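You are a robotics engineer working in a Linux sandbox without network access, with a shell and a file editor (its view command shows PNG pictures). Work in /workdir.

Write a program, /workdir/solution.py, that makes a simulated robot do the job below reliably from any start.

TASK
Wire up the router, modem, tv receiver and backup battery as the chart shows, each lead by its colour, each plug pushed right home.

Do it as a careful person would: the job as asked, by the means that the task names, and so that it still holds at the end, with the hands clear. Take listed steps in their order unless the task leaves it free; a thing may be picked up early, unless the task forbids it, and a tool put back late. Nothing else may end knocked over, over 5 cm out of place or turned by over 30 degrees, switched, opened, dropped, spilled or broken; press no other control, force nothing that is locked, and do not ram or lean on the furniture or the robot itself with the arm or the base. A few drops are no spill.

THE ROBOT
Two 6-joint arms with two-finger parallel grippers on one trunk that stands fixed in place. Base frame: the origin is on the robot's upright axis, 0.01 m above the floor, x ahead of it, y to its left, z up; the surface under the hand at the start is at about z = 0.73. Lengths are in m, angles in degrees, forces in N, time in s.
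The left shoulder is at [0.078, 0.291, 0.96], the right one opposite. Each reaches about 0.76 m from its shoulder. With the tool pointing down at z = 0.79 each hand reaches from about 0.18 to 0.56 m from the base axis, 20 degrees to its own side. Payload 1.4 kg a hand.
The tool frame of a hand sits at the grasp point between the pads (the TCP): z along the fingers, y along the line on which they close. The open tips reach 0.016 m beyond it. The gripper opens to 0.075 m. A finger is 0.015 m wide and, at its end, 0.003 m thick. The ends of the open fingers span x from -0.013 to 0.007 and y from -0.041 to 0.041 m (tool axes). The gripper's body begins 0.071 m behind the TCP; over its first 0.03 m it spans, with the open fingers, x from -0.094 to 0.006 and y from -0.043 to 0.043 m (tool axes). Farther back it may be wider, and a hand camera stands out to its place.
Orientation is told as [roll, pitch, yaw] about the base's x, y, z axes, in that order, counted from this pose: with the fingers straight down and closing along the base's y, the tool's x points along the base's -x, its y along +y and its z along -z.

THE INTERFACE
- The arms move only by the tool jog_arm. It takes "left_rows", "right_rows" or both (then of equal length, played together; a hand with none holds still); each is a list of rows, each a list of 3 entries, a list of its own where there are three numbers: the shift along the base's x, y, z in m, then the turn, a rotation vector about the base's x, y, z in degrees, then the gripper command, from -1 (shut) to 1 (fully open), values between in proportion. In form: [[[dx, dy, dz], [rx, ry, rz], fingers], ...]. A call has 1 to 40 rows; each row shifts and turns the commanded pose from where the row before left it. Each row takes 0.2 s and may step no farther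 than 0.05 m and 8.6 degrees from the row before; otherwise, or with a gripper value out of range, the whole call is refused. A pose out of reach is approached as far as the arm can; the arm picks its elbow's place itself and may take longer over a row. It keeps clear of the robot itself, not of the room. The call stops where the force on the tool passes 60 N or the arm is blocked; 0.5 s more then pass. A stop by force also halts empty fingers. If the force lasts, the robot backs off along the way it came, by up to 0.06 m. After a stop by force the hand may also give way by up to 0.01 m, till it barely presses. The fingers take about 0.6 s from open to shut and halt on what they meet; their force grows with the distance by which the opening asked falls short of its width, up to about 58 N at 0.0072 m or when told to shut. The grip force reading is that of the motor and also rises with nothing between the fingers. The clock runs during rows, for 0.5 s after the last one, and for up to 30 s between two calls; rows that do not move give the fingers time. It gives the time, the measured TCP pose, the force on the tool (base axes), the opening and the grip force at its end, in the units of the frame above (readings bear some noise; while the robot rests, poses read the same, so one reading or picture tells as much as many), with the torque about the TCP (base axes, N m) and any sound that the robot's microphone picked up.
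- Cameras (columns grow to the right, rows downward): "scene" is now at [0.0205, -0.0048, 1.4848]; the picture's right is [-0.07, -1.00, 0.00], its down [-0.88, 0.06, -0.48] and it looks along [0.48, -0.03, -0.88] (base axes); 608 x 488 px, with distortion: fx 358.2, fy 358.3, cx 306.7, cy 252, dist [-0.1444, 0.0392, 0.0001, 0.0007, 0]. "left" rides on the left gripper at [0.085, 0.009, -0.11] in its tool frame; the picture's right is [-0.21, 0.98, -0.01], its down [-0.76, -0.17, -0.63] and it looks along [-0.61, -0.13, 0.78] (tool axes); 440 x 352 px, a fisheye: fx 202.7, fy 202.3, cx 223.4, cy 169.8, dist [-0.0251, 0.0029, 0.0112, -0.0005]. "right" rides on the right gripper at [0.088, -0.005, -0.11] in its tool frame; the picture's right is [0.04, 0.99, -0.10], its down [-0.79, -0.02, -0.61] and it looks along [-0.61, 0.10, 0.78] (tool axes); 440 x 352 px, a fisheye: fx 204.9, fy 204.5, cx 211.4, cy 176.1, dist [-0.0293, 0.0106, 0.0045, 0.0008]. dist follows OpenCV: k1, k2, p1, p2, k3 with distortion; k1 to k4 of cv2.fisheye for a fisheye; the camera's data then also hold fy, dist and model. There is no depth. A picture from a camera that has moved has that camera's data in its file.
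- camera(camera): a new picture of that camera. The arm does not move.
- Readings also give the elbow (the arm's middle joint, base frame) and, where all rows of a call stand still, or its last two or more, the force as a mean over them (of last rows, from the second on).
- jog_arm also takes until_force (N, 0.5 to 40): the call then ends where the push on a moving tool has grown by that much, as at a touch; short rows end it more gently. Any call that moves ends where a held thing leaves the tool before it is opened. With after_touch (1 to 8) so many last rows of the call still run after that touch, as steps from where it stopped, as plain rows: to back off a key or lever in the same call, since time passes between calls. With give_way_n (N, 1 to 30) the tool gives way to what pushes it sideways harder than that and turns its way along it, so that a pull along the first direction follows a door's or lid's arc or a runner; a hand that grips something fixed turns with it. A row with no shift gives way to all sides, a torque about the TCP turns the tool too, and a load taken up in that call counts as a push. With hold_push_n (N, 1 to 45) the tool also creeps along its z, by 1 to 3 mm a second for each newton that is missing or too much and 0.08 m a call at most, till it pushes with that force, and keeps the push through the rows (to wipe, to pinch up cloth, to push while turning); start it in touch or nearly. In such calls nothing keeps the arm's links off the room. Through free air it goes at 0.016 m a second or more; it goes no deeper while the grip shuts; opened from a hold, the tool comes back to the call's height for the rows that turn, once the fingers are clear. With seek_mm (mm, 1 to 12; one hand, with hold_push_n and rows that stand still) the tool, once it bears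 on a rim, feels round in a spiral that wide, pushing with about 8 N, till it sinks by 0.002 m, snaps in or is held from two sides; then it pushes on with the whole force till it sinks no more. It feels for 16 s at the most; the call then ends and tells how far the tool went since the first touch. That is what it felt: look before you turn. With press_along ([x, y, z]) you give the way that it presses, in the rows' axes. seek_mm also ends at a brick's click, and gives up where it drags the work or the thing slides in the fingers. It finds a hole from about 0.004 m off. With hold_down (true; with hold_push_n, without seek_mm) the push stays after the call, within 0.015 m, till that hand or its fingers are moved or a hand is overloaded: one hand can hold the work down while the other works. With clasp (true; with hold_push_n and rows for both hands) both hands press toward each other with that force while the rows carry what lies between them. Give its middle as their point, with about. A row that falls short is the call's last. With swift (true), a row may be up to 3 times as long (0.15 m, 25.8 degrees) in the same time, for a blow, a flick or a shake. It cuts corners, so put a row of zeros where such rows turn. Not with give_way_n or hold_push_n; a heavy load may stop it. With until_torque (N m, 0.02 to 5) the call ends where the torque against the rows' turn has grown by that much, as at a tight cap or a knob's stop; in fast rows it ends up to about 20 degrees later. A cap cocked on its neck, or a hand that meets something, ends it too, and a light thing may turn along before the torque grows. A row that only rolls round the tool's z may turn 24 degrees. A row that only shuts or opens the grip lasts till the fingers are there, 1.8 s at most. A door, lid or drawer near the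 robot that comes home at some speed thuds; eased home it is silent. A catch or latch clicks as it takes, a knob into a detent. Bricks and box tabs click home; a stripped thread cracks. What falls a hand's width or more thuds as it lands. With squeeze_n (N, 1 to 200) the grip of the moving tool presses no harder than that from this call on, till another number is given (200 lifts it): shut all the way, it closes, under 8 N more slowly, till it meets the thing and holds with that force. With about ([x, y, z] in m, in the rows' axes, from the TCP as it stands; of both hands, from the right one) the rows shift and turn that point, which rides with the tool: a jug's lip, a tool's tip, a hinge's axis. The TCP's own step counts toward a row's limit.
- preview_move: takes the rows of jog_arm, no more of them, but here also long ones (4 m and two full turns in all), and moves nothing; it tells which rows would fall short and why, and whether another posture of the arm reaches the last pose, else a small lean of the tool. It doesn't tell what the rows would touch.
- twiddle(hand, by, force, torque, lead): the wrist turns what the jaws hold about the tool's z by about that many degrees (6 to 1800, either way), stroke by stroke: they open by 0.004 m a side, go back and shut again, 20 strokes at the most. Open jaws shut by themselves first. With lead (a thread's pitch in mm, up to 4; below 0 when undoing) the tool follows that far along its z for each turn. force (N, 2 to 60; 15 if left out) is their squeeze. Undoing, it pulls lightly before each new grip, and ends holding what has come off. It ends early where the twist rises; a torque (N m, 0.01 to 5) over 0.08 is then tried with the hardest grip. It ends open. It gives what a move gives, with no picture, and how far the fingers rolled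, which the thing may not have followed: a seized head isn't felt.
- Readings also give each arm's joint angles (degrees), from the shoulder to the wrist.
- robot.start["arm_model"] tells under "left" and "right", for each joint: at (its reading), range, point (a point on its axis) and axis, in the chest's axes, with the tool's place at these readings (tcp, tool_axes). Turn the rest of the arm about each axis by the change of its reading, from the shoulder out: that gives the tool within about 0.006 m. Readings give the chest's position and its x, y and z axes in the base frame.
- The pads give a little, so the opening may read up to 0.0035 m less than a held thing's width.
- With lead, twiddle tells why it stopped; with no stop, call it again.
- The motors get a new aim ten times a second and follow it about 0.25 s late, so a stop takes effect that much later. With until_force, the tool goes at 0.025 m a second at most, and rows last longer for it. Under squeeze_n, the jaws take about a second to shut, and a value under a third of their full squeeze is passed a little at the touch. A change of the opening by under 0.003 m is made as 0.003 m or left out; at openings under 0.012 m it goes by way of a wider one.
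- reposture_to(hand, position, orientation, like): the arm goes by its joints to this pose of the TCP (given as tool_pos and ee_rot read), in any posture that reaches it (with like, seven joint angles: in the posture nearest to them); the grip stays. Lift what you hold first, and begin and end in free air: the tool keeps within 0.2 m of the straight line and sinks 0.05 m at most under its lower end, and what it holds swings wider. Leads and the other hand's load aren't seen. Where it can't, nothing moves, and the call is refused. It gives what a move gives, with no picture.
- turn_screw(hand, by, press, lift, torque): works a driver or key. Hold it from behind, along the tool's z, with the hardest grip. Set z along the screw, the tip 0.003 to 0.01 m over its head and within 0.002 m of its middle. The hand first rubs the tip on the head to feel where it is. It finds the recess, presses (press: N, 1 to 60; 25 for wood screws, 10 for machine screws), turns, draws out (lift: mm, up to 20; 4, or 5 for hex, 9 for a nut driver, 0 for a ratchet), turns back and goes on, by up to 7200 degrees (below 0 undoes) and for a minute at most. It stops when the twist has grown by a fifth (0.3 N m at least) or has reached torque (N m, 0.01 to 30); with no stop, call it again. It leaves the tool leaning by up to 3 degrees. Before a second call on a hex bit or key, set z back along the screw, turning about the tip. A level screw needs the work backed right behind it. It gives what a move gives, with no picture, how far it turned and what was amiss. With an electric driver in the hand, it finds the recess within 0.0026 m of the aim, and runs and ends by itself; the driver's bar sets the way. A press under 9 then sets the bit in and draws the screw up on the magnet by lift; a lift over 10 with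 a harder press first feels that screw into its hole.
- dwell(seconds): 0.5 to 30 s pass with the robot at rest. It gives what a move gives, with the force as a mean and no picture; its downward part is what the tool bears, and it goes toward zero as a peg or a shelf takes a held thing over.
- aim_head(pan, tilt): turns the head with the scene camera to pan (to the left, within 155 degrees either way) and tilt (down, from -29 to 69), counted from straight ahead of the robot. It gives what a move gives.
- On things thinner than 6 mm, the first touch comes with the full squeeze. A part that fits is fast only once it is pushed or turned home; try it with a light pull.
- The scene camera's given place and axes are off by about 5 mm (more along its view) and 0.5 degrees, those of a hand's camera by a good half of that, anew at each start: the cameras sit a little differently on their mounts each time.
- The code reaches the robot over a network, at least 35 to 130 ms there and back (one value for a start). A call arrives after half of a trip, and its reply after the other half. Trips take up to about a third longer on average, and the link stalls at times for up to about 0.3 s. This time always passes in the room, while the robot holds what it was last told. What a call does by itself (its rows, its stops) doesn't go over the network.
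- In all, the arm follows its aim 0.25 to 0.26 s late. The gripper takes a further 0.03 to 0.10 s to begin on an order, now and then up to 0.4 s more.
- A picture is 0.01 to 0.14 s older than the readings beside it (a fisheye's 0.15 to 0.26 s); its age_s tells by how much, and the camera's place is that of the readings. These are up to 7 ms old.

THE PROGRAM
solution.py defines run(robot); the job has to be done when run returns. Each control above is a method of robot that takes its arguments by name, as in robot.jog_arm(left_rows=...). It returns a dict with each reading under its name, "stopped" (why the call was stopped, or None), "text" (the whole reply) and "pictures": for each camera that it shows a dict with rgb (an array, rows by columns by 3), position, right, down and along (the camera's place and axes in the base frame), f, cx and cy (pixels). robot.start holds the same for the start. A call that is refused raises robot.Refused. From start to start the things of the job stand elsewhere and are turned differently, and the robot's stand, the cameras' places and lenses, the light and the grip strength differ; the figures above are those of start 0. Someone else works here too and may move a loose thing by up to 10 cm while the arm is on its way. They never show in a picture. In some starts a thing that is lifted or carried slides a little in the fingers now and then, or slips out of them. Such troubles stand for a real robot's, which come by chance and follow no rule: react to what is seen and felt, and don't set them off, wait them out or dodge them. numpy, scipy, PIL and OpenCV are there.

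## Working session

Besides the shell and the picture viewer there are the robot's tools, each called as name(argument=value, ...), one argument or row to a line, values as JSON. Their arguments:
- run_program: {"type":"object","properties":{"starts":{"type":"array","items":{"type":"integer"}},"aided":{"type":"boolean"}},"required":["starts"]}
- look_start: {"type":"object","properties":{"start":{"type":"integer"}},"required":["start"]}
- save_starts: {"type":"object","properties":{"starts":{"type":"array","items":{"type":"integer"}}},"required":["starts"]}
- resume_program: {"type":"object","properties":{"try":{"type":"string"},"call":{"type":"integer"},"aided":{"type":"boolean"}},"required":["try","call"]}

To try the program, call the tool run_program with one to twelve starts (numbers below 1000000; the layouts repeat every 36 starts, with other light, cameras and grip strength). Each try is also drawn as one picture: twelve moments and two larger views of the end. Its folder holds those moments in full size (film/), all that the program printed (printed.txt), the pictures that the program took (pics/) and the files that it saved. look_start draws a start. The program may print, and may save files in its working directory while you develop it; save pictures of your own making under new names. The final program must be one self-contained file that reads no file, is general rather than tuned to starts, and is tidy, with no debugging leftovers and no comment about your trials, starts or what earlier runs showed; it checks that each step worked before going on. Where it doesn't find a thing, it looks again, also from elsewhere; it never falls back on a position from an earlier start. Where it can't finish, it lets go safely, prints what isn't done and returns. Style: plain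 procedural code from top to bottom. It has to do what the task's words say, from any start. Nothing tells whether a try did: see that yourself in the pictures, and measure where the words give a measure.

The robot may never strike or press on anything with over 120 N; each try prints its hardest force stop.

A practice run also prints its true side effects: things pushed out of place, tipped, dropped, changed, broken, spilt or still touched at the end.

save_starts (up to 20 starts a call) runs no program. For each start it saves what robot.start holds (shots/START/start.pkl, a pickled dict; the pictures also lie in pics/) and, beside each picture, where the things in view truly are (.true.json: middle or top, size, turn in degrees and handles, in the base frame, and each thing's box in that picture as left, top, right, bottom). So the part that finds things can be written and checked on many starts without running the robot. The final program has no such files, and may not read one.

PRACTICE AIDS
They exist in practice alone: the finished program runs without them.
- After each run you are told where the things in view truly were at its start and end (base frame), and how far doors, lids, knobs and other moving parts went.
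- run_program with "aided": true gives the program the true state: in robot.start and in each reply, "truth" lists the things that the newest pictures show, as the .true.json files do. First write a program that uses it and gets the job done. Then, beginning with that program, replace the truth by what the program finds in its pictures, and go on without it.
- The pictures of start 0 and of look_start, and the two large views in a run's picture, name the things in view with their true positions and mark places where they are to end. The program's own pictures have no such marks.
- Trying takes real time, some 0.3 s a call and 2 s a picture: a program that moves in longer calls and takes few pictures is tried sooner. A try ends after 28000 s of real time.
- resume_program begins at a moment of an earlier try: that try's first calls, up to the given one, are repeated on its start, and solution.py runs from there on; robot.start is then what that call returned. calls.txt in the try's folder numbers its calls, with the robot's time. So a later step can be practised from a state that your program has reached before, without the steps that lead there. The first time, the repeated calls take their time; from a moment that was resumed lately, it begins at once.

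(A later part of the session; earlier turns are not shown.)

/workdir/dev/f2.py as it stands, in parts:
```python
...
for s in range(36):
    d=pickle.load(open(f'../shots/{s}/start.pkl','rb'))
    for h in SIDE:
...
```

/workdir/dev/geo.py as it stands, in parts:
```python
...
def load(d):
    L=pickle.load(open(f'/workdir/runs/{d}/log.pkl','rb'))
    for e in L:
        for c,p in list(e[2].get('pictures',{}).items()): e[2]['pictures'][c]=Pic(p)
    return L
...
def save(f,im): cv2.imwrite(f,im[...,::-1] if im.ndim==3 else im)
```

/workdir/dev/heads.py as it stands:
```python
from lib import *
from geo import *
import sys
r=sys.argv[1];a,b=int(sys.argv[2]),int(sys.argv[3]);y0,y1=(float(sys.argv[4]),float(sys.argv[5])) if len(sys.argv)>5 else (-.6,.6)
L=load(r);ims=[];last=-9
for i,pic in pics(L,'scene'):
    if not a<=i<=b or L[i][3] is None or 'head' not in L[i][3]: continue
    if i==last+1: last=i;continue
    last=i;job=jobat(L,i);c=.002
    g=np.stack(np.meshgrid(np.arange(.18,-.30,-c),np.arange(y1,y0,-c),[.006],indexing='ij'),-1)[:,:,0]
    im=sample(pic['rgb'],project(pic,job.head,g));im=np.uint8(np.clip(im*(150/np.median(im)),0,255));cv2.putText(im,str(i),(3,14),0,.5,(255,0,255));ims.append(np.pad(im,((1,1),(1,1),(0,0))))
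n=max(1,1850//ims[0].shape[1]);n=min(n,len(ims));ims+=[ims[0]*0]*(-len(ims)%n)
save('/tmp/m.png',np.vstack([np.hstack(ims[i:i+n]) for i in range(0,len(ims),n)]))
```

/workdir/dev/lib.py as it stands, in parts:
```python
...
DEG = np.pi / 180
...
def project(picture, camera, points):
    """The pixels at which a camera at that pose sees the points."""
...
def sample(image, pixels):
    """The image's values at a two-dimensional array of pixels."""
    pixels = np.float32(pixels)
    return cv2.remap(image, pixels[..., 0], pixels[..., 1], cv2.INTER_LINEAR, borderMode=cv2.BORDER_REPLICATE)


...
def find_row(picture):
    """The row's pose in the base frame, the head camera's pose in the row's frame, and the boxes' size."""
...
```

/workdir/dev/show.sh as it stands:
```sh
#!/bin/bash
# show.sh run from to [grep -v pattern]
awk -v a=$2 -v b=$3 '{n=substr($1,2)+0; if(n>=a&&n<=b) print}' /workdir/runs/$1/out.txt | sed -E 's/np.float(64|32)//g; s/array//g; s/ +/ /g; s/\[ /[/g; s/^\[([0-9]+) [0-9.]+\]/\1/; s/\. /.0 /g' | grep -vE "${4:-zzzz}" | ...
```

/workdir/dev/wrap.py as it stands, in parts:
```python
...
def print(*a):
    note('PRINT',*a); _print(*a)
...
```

```bash
cd /workdir/dev; cat ed.py; export OMP_NUM_THREADS=1; W=120 ./show.sh 018_start38 178 2000 "push|feel|sight|touch|light|rest" | sed -E 's/F\[[^]]*\] //' | cut -c1-110; python3 heads.py 018_start38 178 2000 -0.1 0.6
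```

```text
def sub(f,a,b):
    f='/workdir/dev/src/'+f;s=open(f).read(); assert s.count(a)>=1,(f,a); open(f,'w').write(s.replace(a,b,1))
def put(f,name,text):
    """replace a top-level function"""
    import re
    f='/workdir/dev/src/'+f;s=open(f).read();a=s.index(f'def {name}(');m=re.search(r'\n\n\n|\Z',s[a:])
    open(f,'w').write(s[:a]+(text.strip('\n')+'\n\n\n' if text.strip() else '')+s[a+m.end():])
178 IN TV RECEIVER POWER red round right off [4.3 -1.1 -0.7]
182 NEXT red None [-224.0 244.] -172 0 L 39 to BACKUP BATTERY 5 V 0
182 grip ('right', (3, 0, 0.03, (2.1)))
184 see lead [-194.3 249.0 ] -173 score 0.99 crowd 0.0
186 down: floor 0.9 miss [-0.21 -0.21 0.01] w18.0 T[0.468, 0.118, 0.774] 84.0 91
187 shut: width 3.5 ahead 3.9 z 1.2 w2.7 T[0.468, 0.118, 0.774] 84.0 91
188 lay at [-124.0 275.] from -172 to 0 cost 2.5
189 laid w2.7 T[0.468, 0.118, 0.774] 83.0 89
192 STOPPED right stopped in row 16 (right hand): the arm was blocked; the commanded pose is now the measured 
193 NEXT red None [-221.0 159.] -165 0 L 45 to BACKUP BATTERY 5 V 1
193 grip ('right', (3, 0, 0.03, (2.1)))
195 see lead [-192.2 164.8] -172 score 0.97 crowd 0.01
198 down: floor 1.7 miss [2.66 -24.65 0.78] w18.7 T[0.45, -0.058, 0.774] -97.0 90
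201 down: floor 1.4 miss [1.93 -22.1 0.68] w18.7 T[0.45, -0.058, 0.774] -97.0 90
204 down: floor 1.2 miss [2.76 -19.97 0.57] w18.7 T[0.45, -0.058, 0.774] -97.0 90
205 shut: width 0.9 ahead 2.1 z 1.3 w0.0 T[0.45, -0.058, 0.774] -97.0 90
210 NEXT red None [-223.0 160.] -165 0 L 45 to BACKUP BATTERY 5 V 2
210 grip ('left', (0, 15, 0.06, (2.5)))
212 see lead [-169.5 180.3] -126 score 0.52 crowd 0.15
215 down: floor 0.2 miss [1.11 -1.24 0.02] w18.4 T[0.468, 0.118, 0.773] 81.0 92
216 shut: width 2.2 ahead 5.5 z 0.1 w1.4 T[0.467, 0.117, 0.773] 83.0 92
217 lay at [-101.0 300.] from -165 to 90 cost 1.9
219 laid w1.4 T[0.467, 0.119, 0.773] 79.0 91
223 NEXT red None [-224.0 234.] -180 0 L 46 to BACKUP BATTERY 5 V 3
223 grip ('right', (3, 0, 0.03, (2.1)))
225 see lead [-193.9 236.9] -173 score 0.99 crowd 0.0
228 down: floor 1.7 miss [4.72 -13.5 0.44] w19.0 T[0.467, 0.118, 0.773] 79.0 92
231 down: floor 1.3 miss [3.65 -11.65 0.38] w19.0 T[0.467, 0.118, 0.773] 79.0 92
234 down: floor 1.5 miss [2.73 -11.44 0.37] w19.0 T[0.467, 0.118, 0.773] 80.0 92
235 shut: width 0.9 ahead 1.6 z 1.4 w0.0 T[0.467, 0.118, 0.773] 80.0 92
240 NEXT red None [-225.0 242.] -180 0 L 44 to BACKUP BATTERY 5 V 4
240 grip ('left', (0, 0, 0.07, (3.2)))
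242 see lead [-155.4 247.9] -158 score 0.03 crowd 0.02
244 NEXT red None [-223.0 242.] -180 0 L 43 to BACKUP BATTERY 5 V 5
244 grip ('left', (0, 15, 0.08, (3.5)))
246 see lead [-150.7 259.1] -129 score 0.0 crowd 0.21
248 NEXT blue network [-64.0 464.] 193 0.74 L 80 to ROUTER LAN 0
248 grip ('left', (-3, 15, 0.0, (1.1)))
250 see network [-58.8 464.8] -167 score 0.87 crowd 0.0
254 down: floor -2.3 miss [-2.01 -0.56 0.01] w25.2 T[0.444, 0.324, 0.751] 96.0 90
255 shut: width 14.1 ahead 5.5 z -2.2 w13.6 T[0.444, 0.325, 0.751] 96.0 90
256 lay at [-124.0 125.] from 193 to 30 cost 1.9
257 laid w13.6 T[0.354, -0.007, 0.754] -67.0 93
261 NEXT blue network [-56.0 152.] -18 0.78 L 66 to ROUTER LAN 1
261 grip ('left', 'FINAL')
263 see network [-56.0 149.8] -22 score 0.87 crowd 0.0
265 down: floor -0.7 miss [2.84 0.44 -0.03] w25.5 T[0.409, 0.015, 0.754] 65.0 90
266 shut: width 12.1 ahead 14.0 z -0.5 w11.6 T[0.408, 0.014, 0.752] -44.0 89
267 lay at [-101.0 175.] from -22 to 0 cost 0.7
268 laid w11.6 T[0.368, 0.04, 0.752] -6.0 88
272 NEXT blue network [-100.0 176.] -4 0.77 L 68 to ROUTER LAN 2
272 grip ('left', 'FINAL')
274 see network [-98.5 173.0 ] -8 score 0.87 crowd 0.0
277 down: floor -0.3 miss [1.43 -0.81 -0.01] w24.8 T[0.368, 0.042, 0.753] 69.0 89
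278 shut: width 12.1 ahead 12.5 z -0.1 w11.6 T[0.369, 0.042, 0.752] -50.0 89
279 lay at [-101.0 225.] from -8 to 10 cost 0.8
280 laid w11.6 T[0.373, 0.084, 0.752] 6.0 88
284 NEXT blue network [-98.0 218.] 9 0.77 L 37 to ROUTER LAN 3
284 grip ('left', 'FINAL')
286 see network [-93.5 217.3] 5 score 0.87 crowd 0.0
289 down: floor -0.2 miss [-0.4 2.29 0.04] w24.5 T[0.374, 0.083, 0.754] 25.0 84
290 shut: width 12.1 ahead 10.4 z -0.3 w11.6 T[0.374, 0.082, 0.753] -2.0 85
291 lay at [-124.0 200.] from 5 to 0 cost 0.5
292 laid w11.6 T[0.347, 0.067, 0.753] -5.0 84
296 NEXT blue network [-106.0 196.] -9 0.75 L 37 to ROUTER LAN 4
296 grip ('left', 'FINAL')
298 see network [-100.8 193.0 ] -13 score 0.86 crowd 0.0
301 down: floor -0.2 miss [1.43 0.92 0.02] w24.5 T[0.365, 0.063, 0.754] 20.0 83
302 shut: width 12.1 ahead 12.3 z -0.1 w11.6 T[0.363, 0.06, 0.753] -21.0 84
303 lay at [-147.0 175.] from -13 to -20 cost 0.8
304 laid w11.6 T[0.323, 0.049, 0.753] -27.0 84
308 NEXT blue network [-120.0 166.] -27 0.73 L 27 to ROUTER LAN 5
308 grip ('left', 'FINAL')
310 see network [-115.5 159.3] -34 score 0.87 crowd 0.0
313 down: floor 0.4 miss [-0.12 -0.67 0.01] w24.5 T[0.348, 0.035, 0.754] -7.0 83
314 shut: width 12.1 ahead 11.0 z 0.5 w11.6 T[0.346, 0.033, 0.753] -43.0 84
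315 lay at [-147.0 200.] from -34 to 0 cost 1.1
316 laid w11.6 T[0.324, 0.069, 0.753] -8.0 84
320 NEXT black round [-26.0 -530.] -176 0.77 L 78 to BACKUP BATTERY 12 V 0
320 grip ('right', (3, 15, 0.0, (0.0)))
322 see round [-22.3 -530.8] -178 score 0.78 crowd 0.0
325 down: floor 16.2 miss [16.86 -35.09 0.22] w23.1 T[0.367, -0.669, 0.751] 85.0 90
328 down: floor 13.7 miss [12.42 -35.37 0.24] w23.1 T[0.367, -0.669, 0.751] 85.0 90
331 down: floor 7.9 miss [7.58 -31.97 0.24] w23.1 T[0.367, -0.669, 0.751] 85.0 90
332 shut: width 0.9 ahead -2.9 z 6.5 w0.0 T[0.367, -0.669, 0.751] 85.0 90
335 STOPPED right None {'right hand out of reach, approached as far as the arm can': "row 1 (row 1: the arm ca
337 PRINT Not done: the blue lead is not plugged into TV RECEIVER LAN.
337 PRINT Not done: the blue lead is not plugged into ROUTER LAN.
337 PRINT Not done: the red lead is not plugged into BACKUP BATTERY 5 V.
337 PRINT Not done: the black lead is not plugged into BACKUP BATTERY 12 V.
337 PRINT Not done: the black lead is not plugged into MODEM POWER.
337 RP lag0 [0.23 -0.42 -0.56 0.58 0.12 0.63]
338 RP lag1 [3.57 -1.98 3.51 -2.39 -1.66 -7.05]
339 RP lag2 [0.43 -1.05 0.6 -0.65 -0.54 -0.69] | right_grip_width: 0.016 | right_finger_force: 0.2 | right_joi
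340 RP lag3 [-0.5 -0.26 -0.92 -0.71 -0.33 -0.38]
341 RP lag3 [0.37 0.22 1.14 0.03 0.29 0.22]
```

View /tmp/m.png

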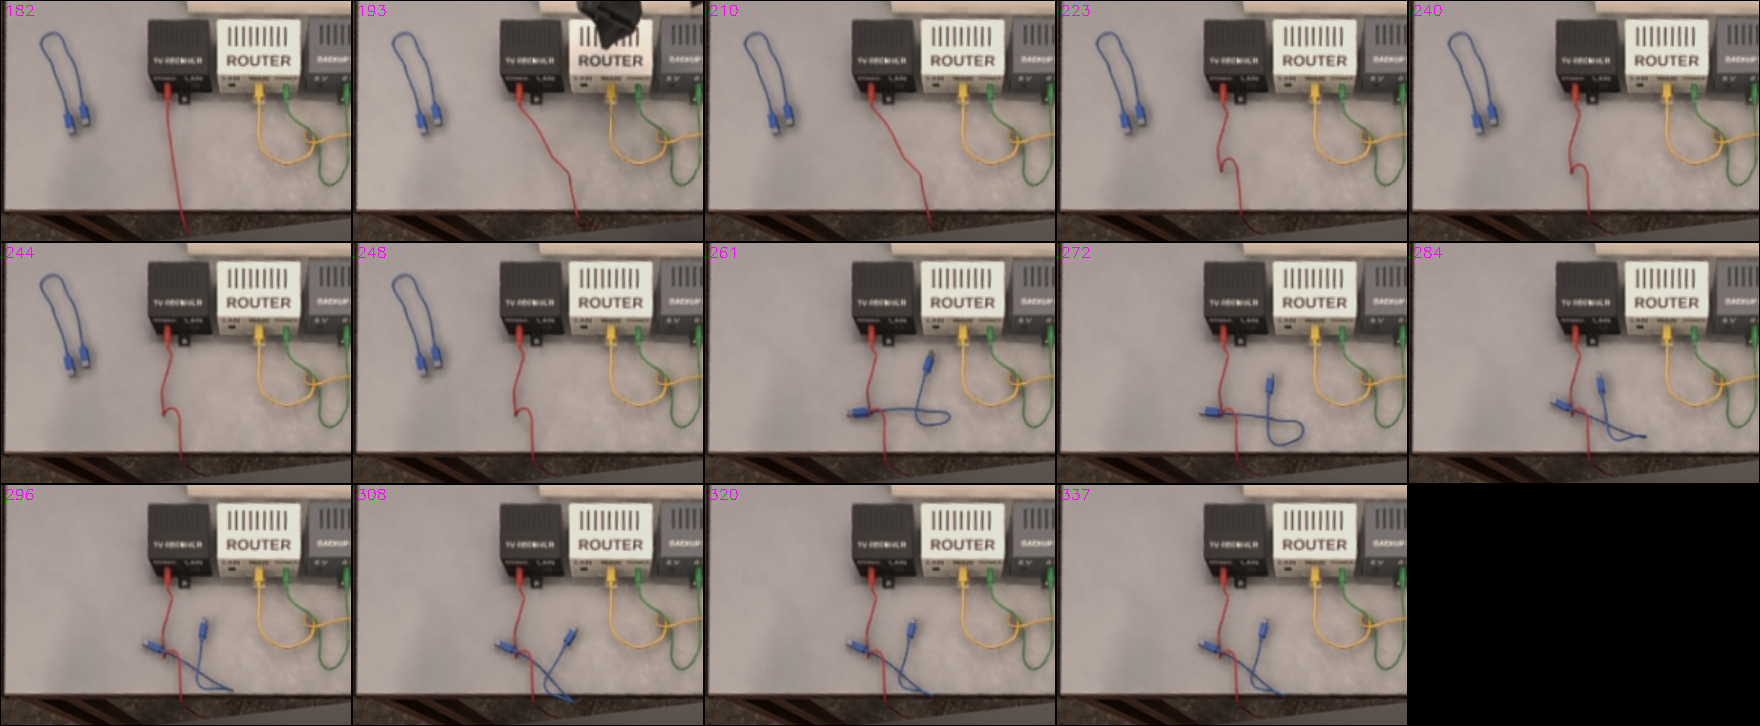

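```bash
cd /workdir/dev; export OMP_NUM_THREADS=1; W=120 ./show.sh 018_start38 0 178 "push|feel|sight|touch|light|rest|down|see|laid|heard" | sed -E 's/F\[[^]]*\] //;s/ w[0-9].*//' | cut -c1-100; python3 heads.py 018_start38 29 182 -0.6 0.6; cp /tmp/m.png /tmp/m1.png;  W=120 ./show.sh 018_start39 0 1780 "push|feel|sight|touch|light|rest|down|see|laid|snap|RP|PRINT" | sed -E 's/F\[[^]]*\] //;s/ w[0-9].*//' | cut -c1-100; python3 heads.py 018_start39 29 1820 -0.6 0.6
```

```text
29 size 1.029197106580434 ['lr', 'lr', 'lr', 'rl', 'rl', 'r', 'r', 'r', 'r', 'r']
30 NEXT green round [-96.0 122.] 88 0.74 L 84 to BACKUP BATTERY 9 V 0
30 grip ('right', 'FINAL')
36 shut: width 11.5 ahead 9.6 z 0.9
48 IN BACKUP BATTERY 9 V green round right off [2.3 1.9 -0.4]
52 NEXT green round [-156.0 74.] 70 0.72 L 78 to ROUTER POWER 0
52 grip ('right', 'FINAL')
58 shut: width 11.8 ahead 8.1 z 1.0
68 IN ROUTER POWER green round right off [4.1 -0.5 -0.9]
72 NEXT yellow network [-204.0 -272.] -194 0.8 L 123 to ROUTER WAN 0
72 grip ('right', (3, -18, 0.03, (2.6)))
77 shut: width 2.8 ahead 1.9 z 5.8
78 lay at [-101.0 150.] from -194 to 0 cost 1.3
84 NEXT yellow network [-200.0 -178.] -83 0.79 L 93 to MODEM LAN 1
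84 grip ('right', (0, 15, 0.0, (0.1)))
89 shut: width 14.1 ahead 4.2 z 1.3
90 lay at [-101.0 -225.] from -85 to -60 cost 0.8
95 NEXT yellow network [-102.0 -220.] -60 0.8 L 98 to MODEM LAN 2
95 grip ('right', 'FINAL')
101 shut: width 14.1 ahead 12.1 z 1.1
113 IN MODEM LAN yellow network right off [4.9 0.3 0.8]
117 NEXT yellow network [-172.0 204.] 110 0.79 L 102 to ROUTER WAN 0
117 grip ('right', 'FINAL')
123 shut: width 14.1 ahead 10.2 z 0.4
134 IN ROUTER WAN yellow network right off [2.6 1.8 1.1]
138 NEXT red flat [-140.0 368.] 182 0.8 L 58 to BACKUP BATTERY 5 V 0
138 grip ('left', (-3, 15, 0.0, (0.9)))
144 shut: width 16.0 ahead 4.4 z -0.6
145 lay at [-78.0 150.] from 182 to 60 cost 2.6
150 NEXT red round [-172.0 336.] 184 0.75 L 136 to BACKUP BATTERY 5 V 1
150 grip ('left', (-3, 15, 0.0, (0.0)))
155 shut: width 11.8 ahead 4.5 z 0.2
156 lay at [-101.0 200.] from 184 to 40 cost 2.0
161 NEXT red round [-132.0 248.] 86 0.8 L 121 to BACKUP BATTERY 5 V 2
161 grip ('right', 'FINAL')
167 shut: width 11.5 ahead 12.8 z 0.9
178 IN TV RECEIVER POWER red round right off [4.3 -1.1 -0.7]
29 size 0.9989563630642198 ['l', 'l', 'l', 'lr', 'lr', 'rl', 'rl', 'r', 'r', 'r']
30 NEXT green round [-108.0 72.] 124 0.83 L 83 to BACKUP BATTERY 9 V 0
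30 grip ('left', (-3, 15, 0.0, (0.0)))
35 shut: width 12.1 ahead 4.8 z -0.2
36 lay at [-78.0 25.] from 126 to 90 cost 1.3
41 NEXT green round [-140.0 46.] 92 0.82 L 84 to ROUTER POWER 1
41 grip ('right', 'FINAL')
47 shut: width 12.1 ahead 8.7 z 2.1
59 IN ROUTER POWER green round right off [4.7 -0.8 -0.7]
63 NEXT green round [-52.0 32.] 50 0.73 L 78 to BACKUP BATTERY 9 V 0
63 grip ('left', (0, 15, 0.03, (1.8)))
69 shut: width 6.7 ahead 4.6 z -0.4
70 lay at [-101.0 -25.] from 50 to -10 cost 0.6
75 NEXT green round [-80.0 -64.] -25 0.84 L 75 to BACKUP BATTERY 9 V 1
75 grip ('right', 'FINAL')
80 shut: width 11.9 ahead 12.0 z 1.3
91 IN BACKUP BATTERY 9 V green round right off [4.1 1.1 -0.1]
95 NEXT yellow network [-68.0 -246.] -157 0.81 L 119 to ROUTER WAN 0
95 grip ('right', (3, 15, 0.0, (0.8)))
101 shut: width 14.0 ahead 4.4 z -0.7
102 lay at [-124.0 100.] from -159 to -20 cost 1.7
108 NEXT yellow network [-116.0 98.] 0 0.73 L 139 to ROUTER WAN 1
108 grip ('left', 'FINAL')
113 shut: width 18.2 ahead 3.9 z -0.3
114 lay at [-101.0 50.] from 11 to -10 cost 0.9
119 NEXT yellow network [-110.0 50.] -1 0.71 L 138 to ROUTER WAN 2
119 grip ('left', 'FINAL')
124 shut: width 18.7 ahead 12.5 z 0.8
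125 lay at [-101.0 150.] from 15 to 70 cost 0.9
130 NEXT yellow network [-98.0 128.] 51 0.8 L 140 to MODEM LAN 3
130 grip ('right', 'FINAL')
136 shut: width 12.1 ahead 10.4 z 1.4
137 lay at [-101.0 -275.] from 49 to -80 cost 1.0
142 NEXT yellow network [-122.0 -226.] 21 0.78 L 131 to MODEM LAN 4
142 grip ('right', (0, 15, 0.03, (2.0)))
147 shut: width 2.3 ahead 4.9 z 0.1
148 lay at [-78.0 -300.] from 21 to -70 cost 1.0
153 NEXT yellow network [-76.0 -288.] 40 0.81 L 77 to MODEM LAN 5
153 grip ('right', 'FINAL')
158 shut: width 12.1 ahead 12.0 z -0.1
159 lay at [-124.0 -125.] from 45 to 100 cost 1.2
164 NEXT red flat [-74.0 318.] 149 0.85 L 120 to BACKUP BATTERY 5 V 0
164 grip ('left', (-3, 15, 0.0, (0.1)))
170 shut: width 16.0 ahead 6.6 z -1.1
171 lay at [-101.0 75.] from 151 to 30 cost 2.0
176 NEXT red round [-84.0 282.] 76 0.81 L 97 to BACKUP BATTERY 5 V 1
176 grip ('left', 'FINAL')
181 shut: width 11.9 ahead 12.6 z -0.0
194 IN TV RECEIVER POWER red round left off [0.5 -0.8 0.4]
198 NEXT red flat [-136.0 104.] -261 0.82 L 86 to BACKUP BATTERY 5 V 0
198 grip ('left', (3, 15, 0.0, (0.4)))
203 shut: width 19.1 ahead 4.5 z 1.2
204 lay at [-170.0 -75.] from -259 to -130 cost 2.4
209 NEXT red flat [-172.0 -72.] 216 0.83 L 114 to BACKUP BATTERY 5 V 1
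209 grip ('left', (-3, 15, 0.0, (0.3)))
214 shut: width 16.4 ahead 2.5 z 2.2
215 lay at [-101.0 75.] from 218 to 100 cost 1.3
220 NEXT red flat [-118.0 80.] -300 0.83 L 80 to BACKUP BATTERY 5 V 2
220 grip ('right', 'FINAL')
222 grip ('left', (3, 15, 0.0, (0.1)))
225 grip ('right', 'FINAL')
230 NEXT red flat [-118.0 80.] -303 0.83 L 80 to BACKUP BATTERY 5 V 3
230 grip ('right', 'FINAL')
232 grip ('left', (3, 15, 0.0, (1.5)))
235 grip ('right', 'FINAL')
240 NEXT red flat [-118.0 80.] -303 0.83 L 80 to BACKUP BATTERY 5 V 4
240 grip ('right', 'FINAL')
242 grip ('left', (3, 15, 0.03, (2.0)))
249 shut: width 6.7 ahead 3.0 z 1.4
250 lay at [-101.0 350.] from -301 to -60 cost 3.0
256 NEXT red flat [-96.0 318.] -164 0.78 L 106 to BACKUP BATTERY 5 V 5
256 grip ('left', (3, 15, 0.0, (0.0)))
261 shut: width 10.3 ahead 4.4 z 0.7
262 lay at [-78.0 50.] from -166 to -110 cost 1.7
267 NEXT black round [30.0 -462.] -9 0.69 L 75 to BACKUP BATTERY 12 V 0
267 grip ('right', (0, 15, 0.0, (0.0)))
273 shut: width 12.1 ahead 10.7 z -0.1
320 lay at [-170.0 -75.] from -9 to 110 cost 1.7
326 NEXT black round [-106.0 -360.] -79 0.82 L 71 to MODEM POWER 1
326 grip ('right', 'FINAL')
332 shut: width 12.1 ahead 13.1 z -0.3
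376 lay at [-101.0 -250.] from -79 to -10 cost 0.7
381 NEXT black round [-94.0 -252.] -15 0.76 L 69 to MODEM POWER 2
381 grip ('right', 'FINAL')
387 shut: width 12.1 ahead 10.1 z 0.7
397 IN MODEM POWER black round right off [2.8 0.5 -1.4]
401 NEXT black round [-174.0 -64.] 99 0.7 L 51 to BACKUP BATTERY 12 V 0
401 grip ('right', 'FINAL')
403 grip ('right', (0, 15, 0.0, (1.2)))
409 shut: width 0.9 ahead 3.8 z 0.8
```

View /tmp/m1.png

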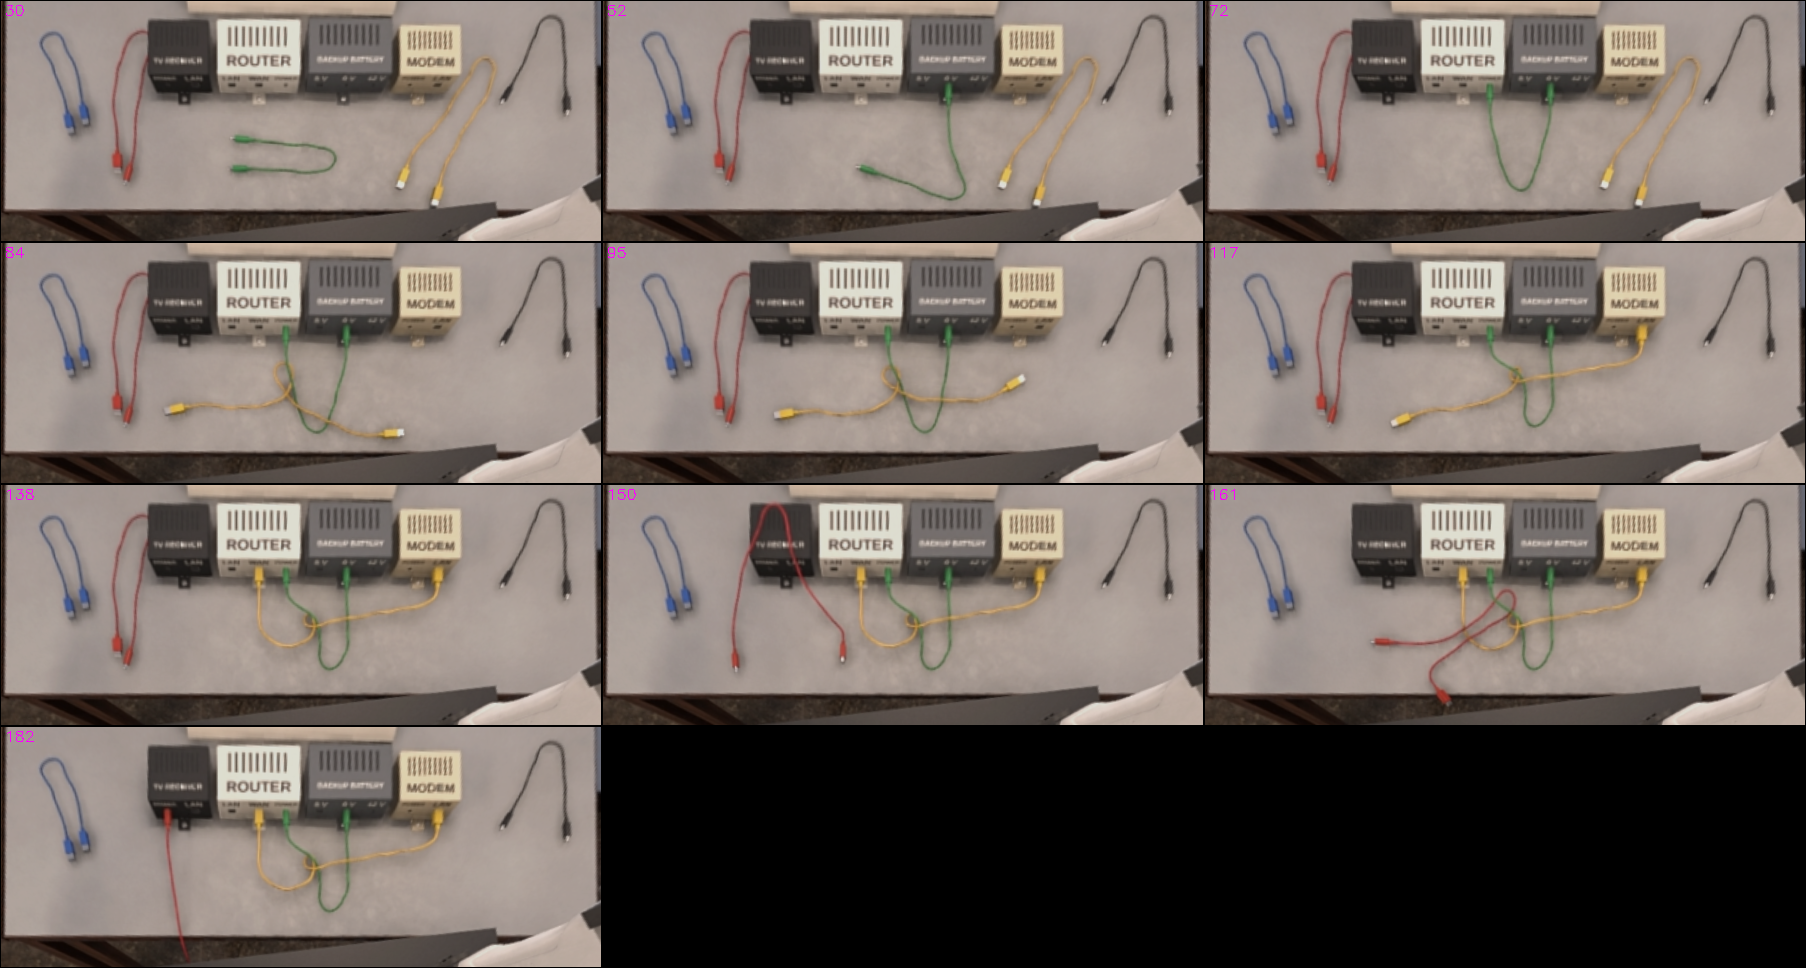

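View /tmp/m.png

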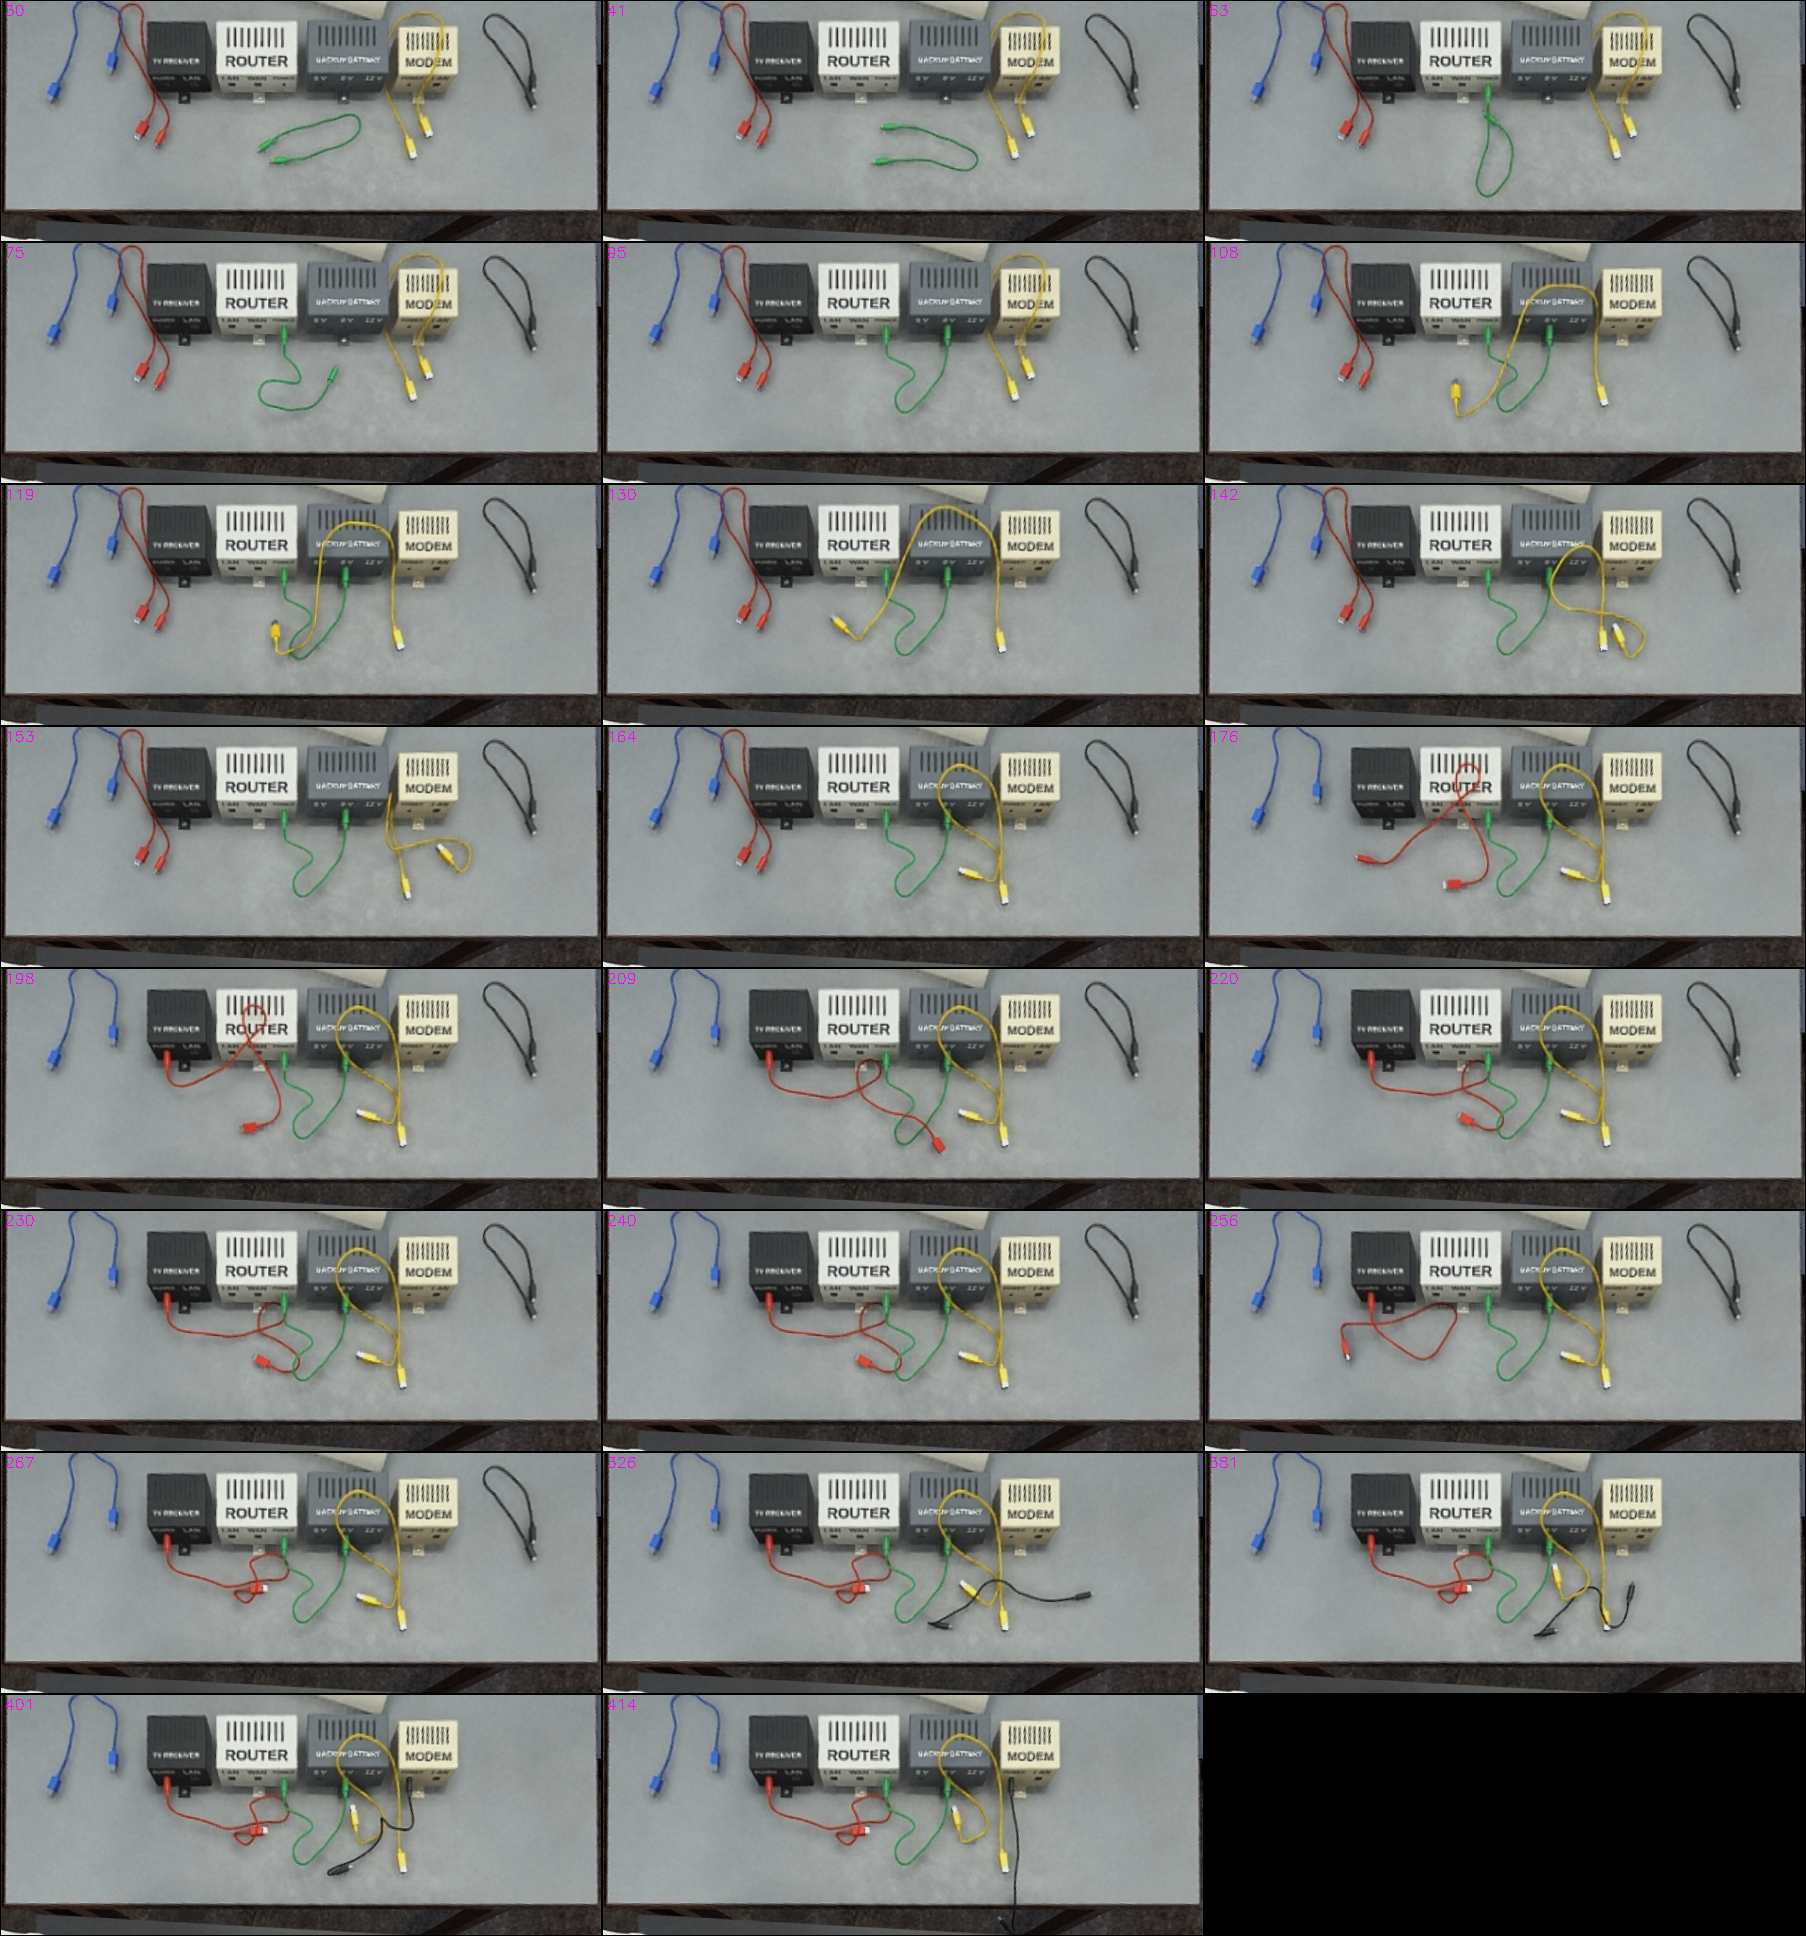

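```bash
cd /workdir/dev; export OMP_NUM_THREADS=1; ls ../shots | wc -l; ls /tmp/*.pkl | head -50 | tr '\n' ' '; cat geo.py; sed -n 1,25p t2.py; which gcc g++ cc; python3 -c "import numba" 
```

```text
36
/tmp/k_016_start0.pkl /tmp/k_016_start4.pkl /tmp/mk.pkl /tmp/parked0.pkl /tmp/parked1.pkl /tmp/parked10.pkl /tmp/parked11.pkl /tmp/parked2.pkl /tmp/parked3.pkl /tmp/parked4.pkl /tmp/parked5.pkl /tmp/parked6.pkl /tmp/parked7.pkl /tmp/parked8.pkl /tmp/parked9.pkl /tmp/ps.pkl import numpy as np, cv2, pickle, json
from scipy.spatial.transform import Rotation as Rot
np.set_printoptions(precision=4,suppress=True,linewidth=200)
class Pic(dict):
    def __missing__(s,k):
        if k!='rgb': raise KeyError(k)
        return cv2.imdecode(s['png'],1)
def load(d):
    L=pickle.load(open(f'/workdir/runs/{d}/log.pkl','rb'))
    for e in L:
        for c,p in list(e[2].get('pictures',{}).items()): e[2]['pictures'][c]=Pic(p)
    return L
def jobat(L,i):
    from types import SimpleNamespace
    import copy
    return SimpleNamespace(**copy.deepcopy(L[i][3]))
def pics(L,cam): return [(i,e[2]['pictures'][cam]) for i,e in enumerate(L) if cam in e[2].get('pictures',{})]
def campose(p): return np.array([p['right'],p['down'],p['along']]).T,np.array(p['position'])
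def lens(p,X):
    x,y,z=X[...,0],X[...,1],X[...,2];k=p['dist']
    if p['model']=='fisheye':
        r=np.hypot(x,y)+1e-12;t=np.arctan2(r,z);t2=t*t
        s=t*(1+t2*(k[0]+t2*(k[1]+t2*(k[2]+t2*k[3]))))/r
        u,v=x*s,y*s
    else:
        x=x/z;y=y/z;r2=x*x+y*y;s=1+r2*(k[0]+r2*(k[1]+r2*k[4]))
        u=x*s+2*k[2]*x*y+k[3]*(r2+2*x*x);v=y*s+k[2]*(r2+2*y*y)+2*k[3]*x*y
    return np.stack([p['f']*u+p['cx'],p['fy']*v+p['cy']],-1)
def proj(p,P,pose=None):
    R,t=pose or campose(p); return lens(p,(np.asarray(P)-t)@R)
def ortho(p,o,du,dv,w,h,pose=None):
    P=np.array(o)+np.arange(w)[None,:,None]*np.array(du)+np.arange(h)[:,None,None]*np.array(dv)
    uv=proj(p,P,pose).astype(np.float32)
    return cv2.remap(p['rgb'],uv[...,0],uv[...,1],cv2.INTER_CUBIC)
def save(f,im): cv2.imwrite(f,im[...,::-1] if im.ndim==3 else im)
from lib import *
from geo import *
import time,sys
def draw(job,tag):
    v=job.scene;k=1.0;im=np.ascontiguousarray(np.uint8(np.clip(v.rgb*150,0,255))[::-1,::-1])
    px=lambda p:np.int32(np.round((v.grid[-1,-1]-p)[...,1::-1]/v.cell*16))
    txt=''
    for c in sorted({s.colour for s in job.sockets if not s.filled}):
        S=[s for s in job.sockets if s.colour==c]
        for n,e in enumerate(loose_ends(job,c)):
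            if n==0: cv2.polylines(im,[px(e.path)],False,(255,0,255),1,cv2.LINE_AA,4)
            cv2.line(im,px(e.place).tolist(),px(e.place+.03*direction(e.heading)).tolist(),(0,255,255) if e.kind else (255,128,0),1,cv2.LINE_AA,4)
            txt+=f" {c[:3]}:{(e.kind or '?')[0]}{e.score:.1f} L{len(e.path)} "+'/'.join('%.0f'%(windings(e,sd)[0]/DEG) +('' if S[0].filled or S[1].filled else '(%.0f)'%(windings(e,sd)[1]/DEG)) +'lr'[sd<0] for sd,s in sorted(zip((1,-1),S),key=lambda a:(a[1].filled,abs(np.subtract(*windings(e,a[0])))))[:1])
    print(tag,txt);cv2.putText(im,str(tag),(280,14),0,.5,(255,0,255));return im
def out(ims):
    ims+=[ims[0]*0]*(-len(ims)%3);save('/tmp/m.png',np.vstack([np.hstack(ims[i:i+3]) for i in range(0,len(ims),3)]))
if __name__=='__main__':
  ims=[]
  for s in map(int,sys.argv[1:]):
    job,pic=pickle.load(open(f"/tmp/parked{s}.pkl","rb"))
    job.scene=table_view(job,pic,job.head,np.ones(pic['rgb'].shape[:2],bool),[0.02,0],[.26,.6],.002,.06,.2);t=time.time()
    ims.append(draw(job,s))
  print(time.time()-t);out(ims)which: no gcc in (/usr/local/sbin:/usr/local/bin:/usr/sbin:/usr/bin:/sbin:/bin)
which: no g++ in (/usr/local/sbin:/usr/local/bin:/usr/sbin:/usr/bin:/sbin:/bin)
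which: no cc in (/usr/local/sbin:/usr/local/bin:/usr/sbin:/usr/bin:/sbin:/bin)
Traceback (most recent call last):
  File "<string>", line 1, in <module>
    import numba
ModuleNotFoundError: No module named 'numba'
```

```bash
cd /workdir/dev; export OMP_NUM_THREADS=1; cat > l1.py <<'EOF'
from lib import *
from geo import *
import os
f='/tmp/rows36.pkl'
R=pickle.load(open(f,'rb')) if os.path.exists(f) else {}
ims=[]
for s in range(36):
    pic=pickle.load(open(f'../shots/{s}/start.pkl','rb'))['pictures']['scene']
    if s not in R: R[s]=find_row(pic)
    if R[s] is None: continue
    c=.0027
    g=np.stack(np.meshgrid(np.arange(.26,-.26,-c),np.arange(.61,-.61,-c),[.006],indexing='ij'),-1)[:,:,0]
    im=sample(pic['rgb'],project(pic,R[s][1],g));im=np.uint8(np.clip(im*(150/np.median(im)),0,255));cv2.putText(im,str(s),(220,184),0,.5,(255,0,255));ims.append(np.pad(im,((1,1),(1,1),(0,0))))
pickle.dump(R,open(f,'wb'))
ims+=[ims[0]*0]*(-len(ims)%4)
save('/tmp/m.png',np.vstack([np.hstack(ims[i:i+4]) for i in range(0,len(ims),4)]))
print([s for s in R if R[s] is None]);P=np.array([np.r_[R[s][0][:2,3],np.arctan2(R[s][0][1,0],R[s][0][0,0])/DEG] for s in R if R[s]]);print(P.min(0),P.max(0))
EOF
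timeout 560 python3 l1.py
```

```text
[2, 3, 4, 6, 8, 9, 12, 13, 15, 16, 17, 20, 21, 22, 24, 26, 27, 28, 29, 30, 32, 33]
[  0.4383  -0.1261 -14.2426] [ 0.547   0.1651 14.2436]
```

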